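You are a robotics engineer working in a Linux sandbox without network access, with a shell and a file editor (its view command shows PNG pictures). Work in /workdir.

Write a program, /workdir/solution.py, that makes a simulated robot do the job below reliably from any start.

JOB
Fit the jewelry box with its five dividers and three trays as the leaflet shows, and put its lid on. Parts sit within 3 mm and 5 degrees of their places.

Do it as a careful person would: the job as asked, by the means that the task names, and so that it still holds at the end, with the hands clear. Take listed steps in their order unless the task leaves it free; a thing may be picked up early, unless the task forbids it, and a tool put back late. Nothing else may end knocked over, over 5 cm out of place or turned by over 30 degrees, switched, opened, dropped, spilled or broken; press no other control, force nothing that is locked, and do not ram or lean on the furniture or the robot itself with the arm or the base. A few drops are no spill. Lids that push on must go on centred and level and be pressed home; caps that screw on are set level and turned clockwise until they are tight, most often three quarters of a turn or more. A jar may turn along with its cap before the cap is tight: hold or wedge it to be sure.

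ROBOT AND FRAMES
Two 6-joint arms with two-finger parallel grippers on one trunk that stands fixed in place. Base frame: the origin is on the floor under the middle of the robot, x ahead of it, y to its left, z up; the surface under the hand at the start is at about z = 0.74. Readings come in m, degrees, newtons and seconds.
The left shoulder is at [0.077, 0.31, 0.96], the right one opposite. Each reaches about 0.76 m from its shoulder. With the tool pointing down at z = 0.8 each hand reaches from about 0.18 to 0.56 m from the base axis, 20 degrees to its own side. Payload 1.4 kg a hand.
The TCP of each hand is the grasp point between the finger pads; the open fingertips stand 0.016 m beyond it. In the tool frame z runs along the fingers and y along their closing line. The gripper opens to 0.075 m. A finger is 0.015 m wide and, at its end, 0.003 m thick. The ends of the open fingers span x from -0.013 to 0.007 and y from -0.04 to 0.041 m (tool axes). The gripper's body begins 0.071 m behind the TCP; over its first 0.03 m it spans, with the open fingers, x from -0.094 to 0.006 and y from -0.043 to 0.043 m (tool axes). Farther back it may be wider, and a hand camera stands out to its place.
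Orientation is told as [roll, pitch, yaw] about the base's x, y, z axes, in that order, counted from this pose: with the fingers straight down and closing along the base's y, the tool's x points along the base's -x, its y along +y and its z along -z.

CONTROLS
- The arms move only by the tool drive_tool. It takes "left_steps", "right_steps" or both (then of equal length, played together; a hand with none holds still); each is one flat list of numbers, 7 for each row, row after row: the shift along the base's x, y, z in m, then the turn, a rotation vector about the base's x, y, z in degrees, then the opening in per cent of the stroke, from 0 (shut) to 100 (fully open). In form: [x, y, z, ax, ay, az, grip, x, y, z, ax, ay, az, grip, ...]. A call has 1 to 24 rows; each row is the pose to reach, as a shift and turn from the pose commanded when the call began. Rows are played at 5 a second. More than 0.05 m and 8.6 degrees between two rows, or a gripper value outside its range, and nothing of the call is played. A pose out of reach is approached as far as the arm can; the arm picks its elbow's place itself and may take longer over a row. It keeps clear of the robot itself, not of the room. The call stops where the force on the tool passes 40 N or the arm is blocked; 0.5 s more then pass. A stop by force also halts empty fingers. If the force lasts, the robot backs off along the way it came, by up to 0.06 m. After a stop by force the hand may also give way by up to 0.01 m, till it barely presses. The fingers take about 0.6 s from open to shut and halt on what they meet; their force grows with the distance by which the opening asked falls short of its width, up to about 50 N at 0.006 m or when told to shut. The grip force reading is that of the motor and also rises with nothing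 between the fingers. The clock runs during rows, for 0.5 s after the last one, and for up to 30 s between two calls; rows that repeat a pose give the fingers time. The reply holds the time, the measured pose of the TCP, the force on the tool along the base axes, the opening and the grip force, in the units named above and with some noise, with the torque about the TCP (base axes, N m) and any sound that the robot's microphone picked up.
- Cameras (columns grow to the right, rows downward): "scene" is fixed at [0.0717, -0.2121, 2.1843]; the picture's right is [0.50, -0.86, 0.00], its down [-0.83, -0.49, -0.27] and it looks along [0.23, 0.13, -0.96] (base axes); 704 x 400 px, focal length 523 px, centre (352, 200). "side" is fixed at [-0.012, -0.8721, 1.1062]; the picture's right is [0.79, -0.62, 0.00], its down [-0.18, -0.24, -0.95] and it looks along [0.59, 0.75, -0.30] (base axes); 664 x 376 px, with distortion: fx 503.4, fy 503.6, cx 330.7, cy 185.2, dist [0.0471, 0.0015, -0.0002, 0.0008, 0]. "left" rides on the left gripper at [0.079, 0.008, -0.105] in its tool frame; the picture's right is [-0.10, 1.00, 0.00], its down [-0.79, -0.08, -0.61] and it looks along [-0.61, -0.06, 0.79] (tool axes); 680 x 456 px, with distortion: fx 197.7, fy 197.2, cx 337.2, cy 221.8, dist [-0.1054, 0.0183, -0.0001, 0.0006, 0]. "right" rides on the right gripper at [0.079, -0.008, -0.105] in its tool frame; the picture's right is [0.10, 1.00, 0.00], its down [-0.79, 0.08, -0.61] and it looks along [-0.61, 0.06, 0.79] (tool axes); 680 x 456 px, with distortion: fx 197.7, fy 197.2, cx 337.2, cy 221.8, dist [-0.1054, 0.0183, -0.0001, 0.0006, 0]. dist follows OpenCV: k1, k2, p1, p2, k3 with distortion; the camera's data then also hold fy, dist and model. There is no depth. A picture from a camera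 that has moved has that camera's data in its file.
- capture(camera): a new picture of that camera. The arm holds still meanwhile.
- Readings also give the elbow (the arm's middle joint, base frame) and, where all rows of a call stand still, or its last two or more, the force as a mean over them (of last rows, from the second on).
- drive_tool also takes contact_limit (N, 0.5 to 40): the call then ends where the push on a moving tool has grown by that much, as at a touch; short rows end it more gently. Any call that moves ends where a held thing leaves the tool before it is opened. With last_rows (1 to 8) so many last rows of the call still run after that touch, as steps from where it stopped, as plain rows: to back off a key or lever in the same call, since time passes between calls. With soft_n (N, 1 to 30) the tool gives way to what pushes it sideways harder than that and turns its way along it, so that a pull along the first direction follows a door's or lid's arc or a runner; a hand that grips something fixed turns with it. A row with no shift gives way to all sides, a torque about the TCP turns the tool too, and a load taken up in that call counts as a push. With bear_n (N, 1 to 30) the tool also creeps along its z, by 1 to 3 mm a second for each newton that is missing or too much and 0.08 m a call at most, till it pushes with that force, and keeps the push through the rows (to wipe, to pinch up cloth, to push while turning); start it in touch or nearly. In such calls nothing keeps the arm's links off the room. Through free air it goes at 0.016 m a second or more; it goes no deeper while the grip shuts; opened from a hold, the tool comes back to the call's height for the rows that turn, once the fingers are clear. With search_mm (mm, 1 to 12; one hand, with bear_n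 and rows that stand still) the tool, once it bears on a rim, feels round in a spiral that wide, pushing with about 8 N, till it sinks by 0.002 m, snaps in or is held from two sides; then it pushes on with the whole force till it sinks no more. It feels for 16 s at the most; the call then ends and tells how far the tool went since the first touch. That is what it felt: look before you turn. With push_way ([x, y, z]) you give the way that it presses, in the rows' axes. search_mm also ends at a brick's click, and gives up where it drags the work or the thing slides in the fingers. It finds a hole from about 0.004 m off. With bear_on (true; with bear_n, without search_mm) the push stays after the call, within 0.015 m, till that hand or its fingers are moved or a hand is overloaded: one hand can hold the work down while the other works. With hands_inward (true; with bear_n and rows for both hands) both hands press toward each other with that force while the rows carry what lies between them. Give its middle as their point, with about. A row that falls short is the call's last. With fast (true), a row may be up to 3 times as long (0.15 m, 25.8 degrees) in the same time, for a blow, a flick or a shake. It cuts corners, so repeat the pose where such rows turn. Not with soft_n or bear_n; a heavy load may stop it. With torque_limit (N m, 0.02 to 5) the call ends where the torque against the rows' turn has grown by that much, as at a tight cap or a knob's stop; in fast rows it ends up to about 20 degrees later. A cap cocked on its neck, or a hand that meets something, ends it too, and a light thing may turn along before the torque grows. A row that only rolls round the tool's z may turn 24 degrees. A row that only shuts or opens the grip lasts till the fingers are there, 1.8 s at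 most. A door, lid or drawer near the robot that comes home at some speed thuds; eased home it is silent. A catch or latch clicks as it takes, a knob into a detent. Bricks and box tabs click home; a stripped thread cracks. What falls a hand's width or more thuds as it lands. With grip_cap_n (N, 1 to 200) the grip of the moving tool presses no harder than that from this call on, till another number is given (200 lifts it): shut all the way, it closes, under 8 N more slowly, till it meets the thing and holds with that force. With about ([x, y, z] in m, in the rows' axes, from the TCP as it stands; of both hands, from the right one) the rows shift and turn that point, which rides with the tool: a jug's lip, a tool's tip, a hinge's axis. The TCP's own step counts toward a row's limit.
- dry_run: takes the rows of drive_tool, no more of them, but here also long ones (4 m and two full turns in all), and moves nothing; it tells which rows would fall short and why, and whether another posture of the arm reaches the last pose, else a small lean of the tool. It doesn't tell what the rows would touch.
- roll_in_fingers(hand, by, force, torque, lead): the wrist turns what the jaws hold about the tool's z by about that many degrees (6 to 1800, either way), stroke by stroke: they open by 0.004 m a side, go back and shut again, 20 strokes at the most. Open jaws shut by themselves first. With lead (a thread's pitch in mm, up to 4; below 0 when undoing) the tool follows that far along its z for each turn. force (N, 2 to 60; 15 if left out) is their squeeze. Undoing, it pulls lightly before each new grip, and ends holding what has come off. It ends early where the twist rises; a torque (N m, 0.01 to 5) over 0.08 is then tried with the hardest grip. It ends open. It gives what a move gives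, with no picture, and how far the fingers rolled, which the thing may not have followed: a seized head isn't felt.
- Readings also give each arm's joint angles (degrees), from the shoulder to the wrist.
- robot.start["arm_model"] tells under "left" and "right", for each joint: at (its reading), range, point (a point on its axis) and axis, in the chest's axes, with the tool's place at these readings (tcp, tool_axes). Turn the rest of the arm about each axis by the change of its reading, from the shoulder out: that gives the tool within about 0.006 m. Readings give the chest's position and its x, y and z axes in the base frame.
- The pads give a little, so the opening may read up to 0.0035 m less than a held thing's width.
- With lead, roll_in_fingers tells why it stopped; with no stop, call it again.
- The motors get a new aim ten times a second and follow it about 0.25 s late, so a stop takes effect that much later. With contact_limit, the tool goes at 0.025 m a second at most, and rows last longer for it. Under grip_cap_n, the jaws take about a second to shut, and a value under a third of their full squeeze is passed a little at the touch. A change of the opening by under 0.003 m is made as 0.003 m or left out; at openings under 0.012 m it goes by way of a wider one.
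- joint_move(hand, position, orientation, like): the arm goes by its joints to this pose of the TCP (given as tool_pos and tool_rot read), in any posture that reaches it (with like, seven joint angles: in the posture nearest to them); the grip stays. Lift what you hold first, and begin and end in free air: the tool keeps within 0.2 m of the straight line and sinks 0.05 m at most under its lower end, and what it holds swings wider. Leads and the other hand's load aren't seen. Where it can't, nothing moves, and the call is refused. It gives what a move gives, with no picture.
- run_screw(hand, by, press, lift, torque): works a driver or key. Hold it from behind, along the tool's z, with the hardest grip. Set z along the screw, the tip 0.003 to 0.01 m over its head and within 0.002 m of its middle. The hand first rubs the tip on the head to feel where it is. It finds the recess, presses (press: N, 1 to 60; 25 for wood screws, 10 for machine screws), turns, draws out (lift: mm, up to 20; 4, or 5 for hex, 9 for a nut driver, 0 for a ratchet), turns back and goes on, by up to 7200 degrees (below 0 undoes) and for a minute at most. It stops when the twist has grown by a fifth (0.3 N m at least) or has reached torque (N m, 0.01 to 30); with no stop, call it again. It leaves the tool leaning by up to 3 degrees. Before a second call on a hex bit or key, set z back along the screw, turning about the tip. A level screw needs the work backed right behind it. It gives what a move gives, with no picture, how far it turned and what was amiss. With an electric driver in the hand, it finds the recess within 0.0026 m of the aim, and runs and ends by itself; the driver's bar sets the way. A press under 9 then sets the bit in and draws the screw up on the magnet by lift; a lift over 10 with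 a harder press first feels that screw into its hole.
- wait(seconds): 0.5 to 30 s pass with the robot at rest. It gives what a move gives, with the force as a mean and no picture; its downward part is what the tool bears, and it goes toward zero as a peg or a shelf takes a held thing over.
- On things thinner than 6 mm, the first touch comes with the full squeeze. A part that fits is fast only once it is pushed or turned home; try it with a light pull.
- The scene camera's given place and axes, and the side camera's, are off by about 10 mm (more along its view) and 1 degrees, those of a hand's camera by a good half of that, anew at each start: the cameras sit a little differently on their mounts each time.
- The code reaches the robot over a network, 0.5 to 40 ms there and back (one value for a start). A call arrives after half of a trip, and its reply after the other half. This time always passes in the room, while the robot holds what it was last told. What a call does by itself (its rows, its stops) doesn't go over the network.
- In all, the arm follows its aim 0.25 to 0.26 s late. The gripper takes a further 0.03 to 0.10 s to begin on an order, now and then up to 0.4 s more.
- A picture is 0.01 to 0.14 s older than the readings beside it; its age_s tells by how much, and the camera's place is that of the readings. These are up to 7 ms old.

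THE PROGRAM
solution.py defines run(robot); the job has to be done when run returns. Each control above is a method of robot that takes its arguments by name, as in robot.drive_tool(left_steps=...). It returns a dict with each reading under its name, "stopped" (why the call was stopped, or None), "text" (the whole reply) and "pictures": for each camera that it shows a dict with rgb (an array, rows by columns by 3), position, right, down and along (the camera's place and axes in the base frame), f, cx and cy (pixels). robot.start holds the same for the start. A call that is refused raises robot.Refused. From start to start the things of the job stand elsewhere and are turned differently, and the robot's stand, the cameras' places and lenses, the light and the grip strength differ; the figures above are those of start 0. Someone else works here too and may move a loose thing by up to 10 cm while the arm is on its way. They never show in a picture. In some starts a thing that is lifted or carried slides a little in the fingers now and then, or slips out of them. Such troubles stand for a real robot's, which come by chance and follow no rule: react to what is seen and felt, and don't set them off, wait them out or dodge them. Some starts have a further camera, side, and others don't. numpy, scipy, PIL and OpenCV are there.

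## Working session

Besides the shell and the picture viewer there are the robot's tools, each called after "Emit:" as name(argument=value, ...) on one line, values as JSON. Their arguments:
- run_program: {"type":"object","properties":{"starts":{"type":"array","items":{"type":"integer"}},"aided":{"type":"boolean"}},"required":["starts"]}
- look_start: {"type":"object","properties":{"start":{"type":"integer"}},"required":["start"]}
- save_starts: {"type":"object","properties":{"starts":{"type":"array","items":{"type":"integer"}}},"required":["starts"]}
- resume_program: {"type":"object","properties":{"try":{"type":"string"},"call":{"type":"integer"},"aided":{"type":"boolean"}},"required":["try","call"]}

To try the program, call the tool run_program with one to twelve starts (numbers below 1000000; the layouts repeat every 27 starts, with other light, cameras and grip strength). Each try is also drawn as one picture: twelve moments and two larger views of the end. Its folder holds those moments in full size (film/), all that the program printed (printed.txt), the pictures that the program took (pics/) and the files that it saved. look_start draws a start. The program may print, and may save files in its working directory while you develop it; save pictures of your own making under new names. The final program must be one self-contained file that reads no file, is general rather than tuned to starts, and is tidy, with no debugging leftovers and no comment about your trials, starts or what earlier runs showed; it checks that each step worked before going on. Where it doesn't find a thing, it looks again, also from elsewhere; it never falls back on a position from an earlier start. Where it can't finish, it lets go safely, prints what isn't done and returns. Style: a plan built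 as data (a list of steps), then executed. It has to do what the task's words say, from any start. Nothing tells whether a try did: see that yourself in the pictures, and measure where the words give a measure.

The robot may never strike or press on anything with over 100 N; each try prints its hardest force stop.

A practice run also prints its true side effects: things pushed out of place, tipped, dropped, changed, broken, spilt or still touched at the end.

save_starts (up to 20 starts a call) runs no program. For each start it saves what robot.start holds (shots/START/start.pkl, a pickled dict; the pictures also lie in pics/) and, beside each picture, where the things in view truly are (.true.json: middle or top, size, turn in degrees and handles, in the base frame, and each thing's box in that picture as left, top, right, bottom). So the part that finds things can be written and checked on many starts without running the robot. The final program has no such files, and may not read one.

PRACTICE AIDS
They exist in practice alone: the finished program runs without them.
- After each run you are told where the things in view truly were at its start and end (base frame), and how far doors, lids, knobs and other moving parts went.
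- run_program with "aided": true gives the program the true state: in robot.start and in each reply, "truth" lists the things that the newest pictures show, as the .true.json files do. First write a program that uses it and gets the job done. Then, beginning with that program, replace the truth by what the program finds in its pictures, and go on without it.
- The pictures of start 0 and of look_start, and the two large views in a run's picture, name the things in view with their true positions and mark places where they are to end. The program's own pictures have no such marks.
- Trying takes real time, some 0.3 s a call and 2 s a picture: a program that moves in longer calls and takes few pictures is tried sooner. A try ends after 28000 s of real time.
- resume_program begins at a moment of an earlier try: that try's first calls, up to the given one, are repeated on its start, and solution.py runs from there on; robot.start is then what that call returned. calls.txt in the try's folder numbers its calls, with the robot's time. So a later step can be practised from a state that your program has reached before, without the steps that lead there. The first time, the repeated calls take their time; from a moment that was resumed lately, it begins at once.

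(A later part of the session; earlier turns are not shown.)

```bash
cd /workdir; ls; wc -l src/*.py
```

```text
build.py
pics
runs
shots
solution.py
src
start0
tmp
   152 src/a_geometry.py
   153 src/b_shapes.py
   288 src/c_vision.py
   106 src/d_spot.py
   165 src/e_arm.py
   125 src/f_things.py
   444 src/g_cell.py
   572 src/h_work.py
   135 src/z_dev.py
  2140 total
```

```bash
cd /workdir; cat src/g_cell.py
```

```text
# ---------------------------------------------------------------- seeing and planning

FINGERTIPS = shift(z=10 * MM)
SLIDE = spread(2, 0.2, 2, 0.2, 2, 0.2)     # how a thing may slide between the pads, about the fingertips


def park_pose(hand):
    return flat(0.24, 0.5 * SIDE[hand], 0.97, 20 * SIDE[hand]) @ turn("y", -10) @ DOWN


def hover_height(kind):
    return (kind.ledges[0] + 25) * MM


class Cell:
    """The robot and what it knows of the table."""

    def __init__(self, robot):
        self.robot, self.belief = robot, Belief()
        self.arms = [Arm(robot, hand, self.belief) for hand in SIDE]
        self.things = [Thing(KINDS[name]) for name, count in COUNTS.items() for _ in range(count)]
        self.box, self.box_site = self.things[0], None
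        self.rack, = self.of_kind("rack")
        self.failures, self.subject = 0, None   # of the present step, and the part that it is about
        self.scene = Frame(camera_pose(robot.start["pictures"]["scene"]))
        self.belief.reset(self.scene, spread(10, 10, 20, 1.2, 1.2, 1.2))

    def whims(self):
        """Extra costs that make each new attempt at a step choose other grasps and viewpoints."""
        random = np.random.default_rng(self.failures)
        while True:
            yield max(self.failures - 1, 0) * random.random()

    def other(self, arm):
        return self.arms[arm is self.arms[0]]

    def free_arms(self):
        return [arm for arm in self.arms if arm.held is None]

    def holder(self, thing):
        return next((arm for arm in self.arms if arm.held is thing), None)

    def of_kind(self, *names):
        return [thing for thing in self.things if thing.kind.name in names]

    def loose(self, *names):
        return [thing for thing in self.of_kind(*names or KINDS) if thing.located and thing.parent is None]

    def bodies(self, but=None):
        return [(thing.shape, thing.T) for thing in self.things if thing.located and thing is not but]

    # -- close looks

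    def picture(self, camera):
        return self.robot.capture(camera=camera)["pictures"][camera]

    def calibrate(self, arm):
        picture = self.robot.start["pictures"][arm.hand]
        told = inv(arm.reading(self.robot.start)) @ camera_pose(picture)
        for attempt in range(4):
            arm.camera.local, agreement = camera_mount(picture, told, arm.width)
            arm.view = self.hand_view(arm, picture)
            arm.white = arm.view.white = table_colour(arm.view)
            if agreement > 0.6:
                return
            self.travel(arm, flat(0.28, 0.25 * SIDE[arm.hand], 0.88, -20 * attempt * SIDE[arm.hand]) @ DOWN)
            picture = self.picture(arm.hand)
        raise Trouble(f"the {arm.hand} camera does not show its fingers")

    def hand_view(self, arm, picture):
        view, other = View(picture, arm.camera), self.other(arm)
        view.cover(gripper_shape(arm.width, with_camera=False), inv(arm.camera.local))
        view.intruders, view.white = [(gripper_shape(other.width), other.tool)], arm.white
        return view

    def shoot(self, *arms):
        """Take pictures with hands' cameras, after reading where the arms have crept to."""
        reply = self.robot.wait(seconds=0.5)
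        for arm, picture in [(arm, self.picture(arm.hand)) for arm in arms]:
            arm.follow(reply)
            if arm.has_dropped():
                raise Trouble(f"the {arm.held.kind.name} has slipped out of the fingers")
            arm.view = self.hand_view(arm, picture)

    def edges(self, view, thing, M=None):
        """The edges of a thing that a view should show, at the believed pose or at M in its camera's frame."""
        bodies = self.bodies() + [(shape, frame.T) for shape, frame in view.intruders]
        return visible_edges(view, view.camera.T if M is None else thing.T @ inv(M), thing.shape, thing.T, bodies)

    def search(self, view, thing, rounds=4):
        """The best fit of a thing in a view within the doubt of its pose; None if too little would show."""
        expected, doubt = inv(view.camera.T) @ thing.T, self.belief.doubt(thing, view.camera)
        fits = []
        for around in (False, True, False, True)[:rounds]:
            M = fits[-1].M if around else expected
            edges = self.edges(view, thing, M)
            if len(edges.points) < 24:
                break
            fits.append(fit_edges(view, edges, expected, doubt, M if around else None))
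            if fits[-1].agreement > 0.75 and (around or np.linalg.norm(fits[-1].M[:3, 3] - M[:3, 3]) < 4 * MM):
                break
        return max(fits[1::2] or fits, key=Fit.merit, default=None)

    def unsettle(self, thing):
        """Allow for a thing having slid in the fingers, dropped into the box or been pushed along the table."""
        if self.holder(thing):
            self.belief.loosen(thing, 4 * SLIDE, thing.parent.T @ FINGERTIPS)
        else:
            self.belief.loosen(thing, spread(3, 3, 3, 2, 2, 2) if thing.parent else spread(8, 8, *thing.kind.slack, 6))

    def match(self, arm, thing, confirm=False):
        """Learn a thing's pose from a hand's view. Gives the agreement: 0 if it is not there, None if too little shows.

        Where the fit is poor, the search is widened, unless the view is only to confirm a plainer one.
        """
        fit = self.search(arm.view, thing)
        if fit is None:
            return None
        if fit.agreement < 0.72 or fit.surprise > 20:
            if confirm:
                return None
            before = self.belief.P.copy()
            self.unsettle(thing)
            wider = self.search(arm.view, thing)
            if wider and wider.agreement > 0.65 and wider.merit() > fit.merit() + 0.12:
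                fit = wider
            else:
                self.belief.P = before
        if fit.agreement < 0.58 or fit.surprise > 40:
            return 0
        self.belief.learn(thing, arm.camera, fit.M, fit.information * min(fit.agreement / 0.85, 1) ** 4)
        if thing.parent is None and thing.kind.name not in BOARDS:
            self.settle(thing)
        return fit.agreement

    def settle(self, thing):
        """Take in that a loose thing does not reach into the table or into a board."""
        points = apply(thing.T, thing.shape.points)
        floor = np.full(len(points), TABLE)
        for board in self.loose(*BOARDS):
            floor[(abs(apply(inv(board.T), points)[:, :2]) < board.shape.hi[0, :2] - 0.012).all(1)] = TABLE + BOARD[2][1] * MM
        sunk, up = (floor - points[:, 2]).max(), np.r_[thing.T[2, :3], 0, 0, 0]
        if sunk > 1.5 * MM:
            self.belief.learn(thing, Frame(), shift(z=sunk - MM) @ thing.T, np.outer(up, up) / (1.5 * MM) ** 2)

    def look(self, arm, *things):
        """Take a picture with a hand's camera and fit the things in it, in their order."""
        self.shoot(arm)
        return {thing: self.match(arm, thing) for thing in things}

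    def neighbours(self, thing, T):
        """The other loose things that a close look at the pose T shows as well."""
        return [other for other in self.loose() if other is not thing and other.kind.name != "board"
                and distance(other.T, T) < 0.16]

    # -- finding things

    def sight(self, view, thing, T):
        """Take in the match of a thing's pattern at the pose T."""
        kind = thing.kind
        height = T[2, 3] - TABLE - kind.stand * MM
        yaw = yaw_of(T) if not thing.located else yaw_of(thing.T) + (yaw_of(T) - yaw_of(thing.T) + 90) % 180 - 90
        seen = flat(*T[:2, 3], TABLE + kind.stand * MM, yaw % 180 - 180 if kind.name in ("box", "rack") else yaw)
        if not (thing.located and is_near(thing.T, seen)):
            self.belief.put(thing, seen, None, spread(100, 100, *kind.slack, 30))
        else:
            self.belief.loosen(thing, spread(3, 3, 0, 0, 0, 2))
        thing.located = True
        ends = np.array([[-0.06, 0, height], [0.06, 0, height]])
        target = view.pixels(apply(inv(view.camera.T) @ seen, ends))
        M = expected = inv(view.camera.T) @ thing.T
        sigma = (6 if kind.name in ("box", *BOARDS) else 2.5) * MM * view.focal[0] / M[2, 3]
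        for _ in range(3):
            pixels, motion = view.motion(M, ends)
            M, information = adjust(M, expected, self.belief.doubt(thing, view.camera), motion.reshape(4, 6),
                                    (target - pixels).ravel(), np.full(4, sigma ** -2))
        self.belief.learn(thing, view.camera, M, information)

    def is_racked(self, thing, T):
        x, y = (inv(self.rack.T) @ T)[:2, 3] / MM
        return any(abs(x) < 20 and abs(y - slot) < 12 for slot in RACK_SLOTS.get(thing.kind.name, ()))

    def promise(self, thing, T):
        """What speaks for a match at T besides its looks: the thing was last there or near, or belongs there."""
        near = 0.15 * (distance(T, thing.T) < 0.015) + 0.1 * (distance(T, thing.T) < 0.15)
        return near + 0.3 * self.is_racked(thing, T) - 0.2 * (abs(T[1, 3]) > 0.58)

    def explains(self, other, thing, T):
        """Whether a match of one thing's pattern at T is just a part of another thing."""
        names = thing.kind.name, other.kind.name
        alongside = set(names) <= set(DIVIDERS) and abs(other.T[:3, 0] @ T[:3, 0]) > 0.97
        boxed = other is self.box and thing.kind.name not in BOARDS
        within = gap(other.shape, other.level(), T[None, :3, 3]) < 8 * MM
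        return within and (alongside or boxed or names == ("board", "rack"))

    def scan(self, view, things):
        """Find loose things by their patterns; gives those that were not found."""
        missing = list(things)
        for name, group in itertools.groupby(things, lambda thing: thing.kind.name):
            found = spot(view, PATTERNS[name])
            for thing in group:
                known = [other for other in self.things if other.located and other not in missing]
                rated = [(score + self.promise(thing, T), T) for score, T in found
                         if not any(self.explains(other, thing, T) for other in known)]
                score, T = max(rated, key=lambda match: match[0], default=(0, None))
                if score > ENOUGH.get(name, 0.55):
                    self.sight(view, thing, T)
                    missing.remove(thing)
        return missing

    def lose(self, thing):
        """Forget how a part lies; it is sought as a fallen one."""
        self.belief.put(thing, thing.T, None, spread(50, 50, 50, 30, 30, 30))
        thing.located, thing.fallen = False, True
        thing.lost_at = thing.level() if thing.lost_at is None else thing.lost_at

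    def survey(self):
        """Find all loose things from above, and with the hands' cameras those that do not show there."""
        for arm in self.arms:
            self.park(arm)
        view = View(self.picture("scene"), self.scene)
        view.white = table_colour(view)
        lid_fell = any(lid.fallen for lid in self.of_kind("lid"))
        sought = [thing for thing in self.things if thing.parent is None and not thing.fallen
                  and not is_askew(thing.T) and not (thing is self.box and lid_fell)]
        stood = {thing: thing.T for thing in self.loose(*DIVIDERS) if thing in sought}
        missing = self.scan(view, sought)
        for (x, y), arm in itertools.product(((0.36, 0.3), (0.36, 0.05), (0.3, 0.48)), self.free_arms()):
            if any(thing.kind.name not in BOARDS for thing in missing):
                self.travel(arm, flat(x, y * SIDE[arm.hand], 0.98, 0) @ turn("y", -10) @ DOWN)
                self.look(arm, *(thing for thing in self.loose("box", "rack", "lid") if thing not in missing))
                missing = self.scan(arm.view, missing)
                self.park(arm)
        for thing in missing:
            thing.located = thing.located and thing.kind.name in ("box", *BOARDS)
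        for thing, T in stood.items():  # a divider that has left its place may have tipped over
            if thing in missing or distance(thing.T, T) > 0.012 and not self.is_racked(thing, thing.T):
                self.lose(thing)
        for thing in self.things:
            if thing.fallen:
                self.seek(thing, view)

    def seek(self, thing, overview):
        """Examine the likeliest matches of a fallen thing, from above and in a close view, till it is found."""
        arm, tried = self.peer(thing, thing.lost_at), []
        found = [(0.4, thing.lost_at, thing.lost_at[:3, 3] + UP)]
        for view in [overview, arm.view] if arm else [overview]:
            for other in self.of_kind(*DIVIDERS):
                if other.located:
                    view.cover(other.shape, inv(view.camera.T) @ other.T)
            found += [(score - min(2.5 * distance(T, thing.lost_at), 0.6), T, view.camera.T[:3, 3])
                      for score, T in spot(view, PATTERNS[thing.kind.name])]
        for score, T, eye in sorted(found, key=lambda match: -match[0]):
            if thing.fallen and score > 0 and len(tried) < 4 and not any(is_near(T, other) for other in tried):
                tried.append(T)
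                self.examine(thing, T, eye)

    def peer(self, thing, T):
        """Take a close picture of the place T where a thing is sought; gives the arm that did, or None."""
        for arm in sorted(self.free_arms(), key=lambda arm: -SIDE[arm.hand] * T[1, 3]):
            if self.overlook(arm, T):
                self.look(arm, *dict.fromkeys([self.box] + self.neighbours(thing, T)))
                return arm
        return None

    def lies(self, thing, T, eye):
        """Poses in which a thing may rest on the table or on other things, and show from an eye as its match at T."""
        sight = (T[:3, 3] - eye) / (T[2, 3] - eye[2])
        by_box = gap(self.box.shape, self.box.T, footprint(thing.shape, T)) < 0.01
        pitches = range(-36, 37, 12) if by_box else (-12, 0, 12)
        rolls = range(0, 360, 30) if thing.kind.name in DIVIDERS else pitches
        for roll, pitch, height in itertools.product(rolls, pitches, (0.007, 0.035, 0.06)[:1 + 2 * by_box]):
            S = T @ turn("y", pitch) @ turn("x", roll) @ pose(-thing.shape.bounds.mean(0))
            heights = apply(S, thing.shape.points)[:, 2]
            if height + np.ptp(heights) / 2 < 0.09:
                yield pose(sight * (TABLE + height - heights.min())) @ S

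    def is_vacant(self, thing, S):
        """Whether a thing at the pose S would lie mostly outside the table and all other things."""
        cores = apply(S, (thing.shape.lo + thing.shape.hi) / 2)
        sunk = [shape.depth(apply(inv(B), cores)).max(1) > 0 for shape, B in self.bodies(but=thing)]
        return np.any(sunk + [cores[:, 2] < TABLE - 3 * MM], axis=0).mean() < 0.45

    def weigh(self, thing, S, views):
        """Fit a thing near the pose S to some views in turn: their evidence, the least agreement and the pose."""
        self.belief.put(thing, S, None, spread(4, 4, 4, 8, 3, 3))
        fits = {}
        for view in (*views, views[0]):
            fit = self.search(view, thing)
            if fit:
                fits[view] = fit
                self.belief.learn(thing, view.camera, fit.M, fit.information)
            self.belief.loosen(thing, spread(2, 2, 2, 1, 1, 1))
        return sum(map(Fit.evidence, fits.values())), min((fit.agreement for fit in fits.values()), default=0), thing.T

    def likeliest(self, thing, lies, views):
        """Where some views agree that a thing lies, near one of several poses; None if they do not."""
        verdicts = []
        for first, view in enumerate(views):
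            fits = []
            for S in lies:
                self.belief.put(thing, S, None, np.zeros(6))
                self.belief.loosen(thing, spread(6, 6, 9, 0, 0, 0), pose(S[:3, 3]))
                self.belief.loosen(thing, spread(8, 0, 0, 10 if thing.kind.name in DIVIDERS else 4.5, 4.5, 4))
                fits.append(self.search(view, thing, rounds=1))
            fits = [fit for fit in fits if fit and self.is_vacant(thing, view.camera.T @ fit.M)]
            for fit in sorted(fits, key=Fit.evidence)[-6:]:
                verdicts.append(self.weigh(thing, view.camera.T @ fit.M, views[first:] + views[:first]))
        verdicts = [(evidence, S) for evidence, agreement, S in verdicts if agreement > 0.65 and self.is_vacant(thing, S)]
        return max([(15 * len(views), None)] + verdicts, key=lambda verdict: verdict[0])[1]

    def examine(self, thing, T, eye):
        """Look at a match at T from both sides, to find out whether it is a fallen thing and how that lies."""
        views, last = [], None
        for side in (-1, 1):
            arm = self.peer(thing, T @ shift(y=0.065 * side))
            if arm:
                last, arm.view.camera = arm, Frame(arm.camera.T)
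                views.append(arm.view)
        thing.located = True
        S = self.likeliest(thing, list(self.lies(thing, T, eye)), views)
        if S is not None:
            self.belief.put(thing, S, None, spread(3, 3, 3, 2, 2, 2))
            thing.fallen = self.look(last, thing)[thing] == 0
        if thing.fallen:
            thing.located, thing.local = False, thing.lost_at

    # -- ways through the air

    def clear_height(self):
        """How high hands and what they hold travel."""
        tops = [thing.top() for thing in self.things if (thing.located or thing.fallen) and not self.holder(thing)]
        return max(tops + [TABLE + BOX_RIM * MM]) + 0.023

    def clearance(self, arm, aims):
        other = self.other(arm)
        balls = other.balls(other.tool.T)
        return min(ball_gap(arm_balls(arm.hand, P), balls) for P in aims)

    def travel(self, arm, T):
        """Go to T over everything; the other arm makes way."""
        if arm.margin(T) < -15:
            raise Trouble(f"the {arm.hand} arm does not reach so far")
        self.rise(arm)
        aims = arm.sweep(T, self.clear_height())
        if self.clearance(arm, aims) < ARMS_APART - 0.005:
            self.park(self.other(arm))
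        arm.play(aims)

    def overlook(self, arm, T):
        """Point a hand at a place from well above it, from another side after each failure; False if it is too far."""
        out = arm.outward(T)
        bearing = np.arctan2(out[1], out[0]) / DEG + (0, 0, 35, -35)[self.failures % 4]
        for pitch in range(0, 56, 5):
            P = flat(*T[:2, 3], TABLE + 0.03, bearing) @ turn("y", -pitch) @ DOWN
            P = P @ shift(z=0.15 / P[2, 2])
            if arm.margin(P) > 3:
                self.travel(arm, P)
                return True
        return False

    def rise(self, arm, way=UP):
        """Raise the hand and what it holds to the clear height, drawing it in where the reach asks for that."""
        up = self.clear_height() - arm.lowest(arm.tool.T)
        if up > 8 * MM:
            lift = way / way[2] * up
            options = [lift - arm.outward(arm.tool.T) * back for back in np.arange(0, 0.12, 0.005)]
            lift = next((option for option in options if arm.margin(pose(option) @ arm.tool.T) > 2), lift)
            arm.draw(lift - UP * arm.lag()[2], 0.02)

    def park(self, arm):
        if np.linalg.norm(arm.tool.T[:3, 3] - park_pose(arm.hand)[:3, 3]) > 0.05:
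            self.rise(arm)
            arm.play(arm.sweep(park_pose(arm.hand), self.clear_height()))

    # -- grasps

    def room(self, T, width, but):
        """The least distance of a gripper at T from the table and from all things but one."""
        points = apply(T, gripper_points(round(width, 3)))
        gaps = [-shape.depth(apply(inv(S), points)).max() for shape, S in self.bodies(but) if distance(S, T) < 0.35]
        return min(gaps + [points[:, 2].min() - TABLE])

    def strain(self, arm, poses):
        """The cost of working at poses near the end of an arm's reach."""
        margin = arm.margin(*poses)
        return np.inf if margin < 2 else max(0, 9 - margin) ** 2 / 12

    def grasps(self, thing, T):
        """The grasps that reach a thing at the pose T, cheapest first."""
        found = []
        choices = itertools.product(self.free_arms(), holds(thing.kind, np.eye(4) if self.holder(thing) else T))
        for (arm, (tool, width, cost)), whim in zip(choices, self.whims()):
            cost += 2 * whim
            for roll in ROLLS.get(thing.kind.name, (0, -4, 4, -8, 8)):
                grasp = Grasp(arm, tool, width, roll, cost + (roll / 6) ** 2)
                P = grasp.taking(T)
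                grasp.cost += self.strain(arm, [P, P @ shift(z=-0.06)])
                found.append(grasp)
                if grasp.cost <= cost and not (is_askew(T) and thing.parent is None):
                    break
        return sorted((grasp for grasp in found if grasp.cost < np.inf), key=lambda grasp: grasp.cost)

    def can_take(self, thing, T, grasp, least=1.5 * MM):
        poses = (grasp.taking(T) @ shift(z=-back) for back in (3 * MM * grasp.by_edges, 0.03))
        return all(self.room(P, grasp.opening(16), thing) > least for P in poses)

    def free_grasp(self, thing, T, least=1.5 * MM):
        """The best grasp that has room at a thing's pose T, or None."""
        return next((grasp for grasp in self.grasps(thing, T) if self.can_take(thing, T, grasp, least)), None)

    def any_grasp(self, thing):
        """The best grasp that has room; with each failure of a step, less room will do if there is no more."""
        rooms = (1.5 * MM, 0, -1.5 * MM, -3 * MM)[:self.failures + 1]
        return next(filter(None, (self.free_grasp(thing, thing.T, least) for least in rooms)), None)

    def putting(self, arm, P, rise):
        """The cost of coming down by `rise` to the tool pose P, with some reach to spare."""
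        return self.strain(arm, [P, pose(rise * UP + 0.012 * arm.outward(P)) @ P])

    def transfer(self, thing, T, goal):
        """The best grasp by which a thing at T can be put into the box at a goal, or None."""
        best = None
        for grasp in self.grasps(thing, T):
            for P in (goal @ half @ grasp.tool for half in HALF_TURNS):
                cost = grasp.cost + self.putting(grasp.arm, P, hover_height(thing.kind))
                if (cost < (best.cost if best else np.inf) and self.can_take(thing, T, grasp)
                        and self.room(P, grasp.opening(8), thing) > 0):
                    best = replace(grasp, cost=cost)
        return best

    def way_round(self, arm, place):
        """A place in the box, turned so that the arm can put what it holds there; None if it cannot."""
        thing, options = arm.held, []
        if abs(apply(thing.local, 0.02 * UP)[0] / MM + 6) > OFF_MIDDLE.get(thing.kind.name, np.inf):
            return None
        for turned in (place @ half for half in HALF_TURNS):
            P = self.box.T @ turned @ inv(thing.local)
            margin = arm.margin(P, shift(z=hover_height(thing.kind)) @ P)
            if margin > 1.5 and self.room(P, arm.grasp.opening(8), thing) > -3 * MM:
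                options.append((margin, turned))
        return max(options, key=lambda option: option[0], default=(0, None))[1]
```

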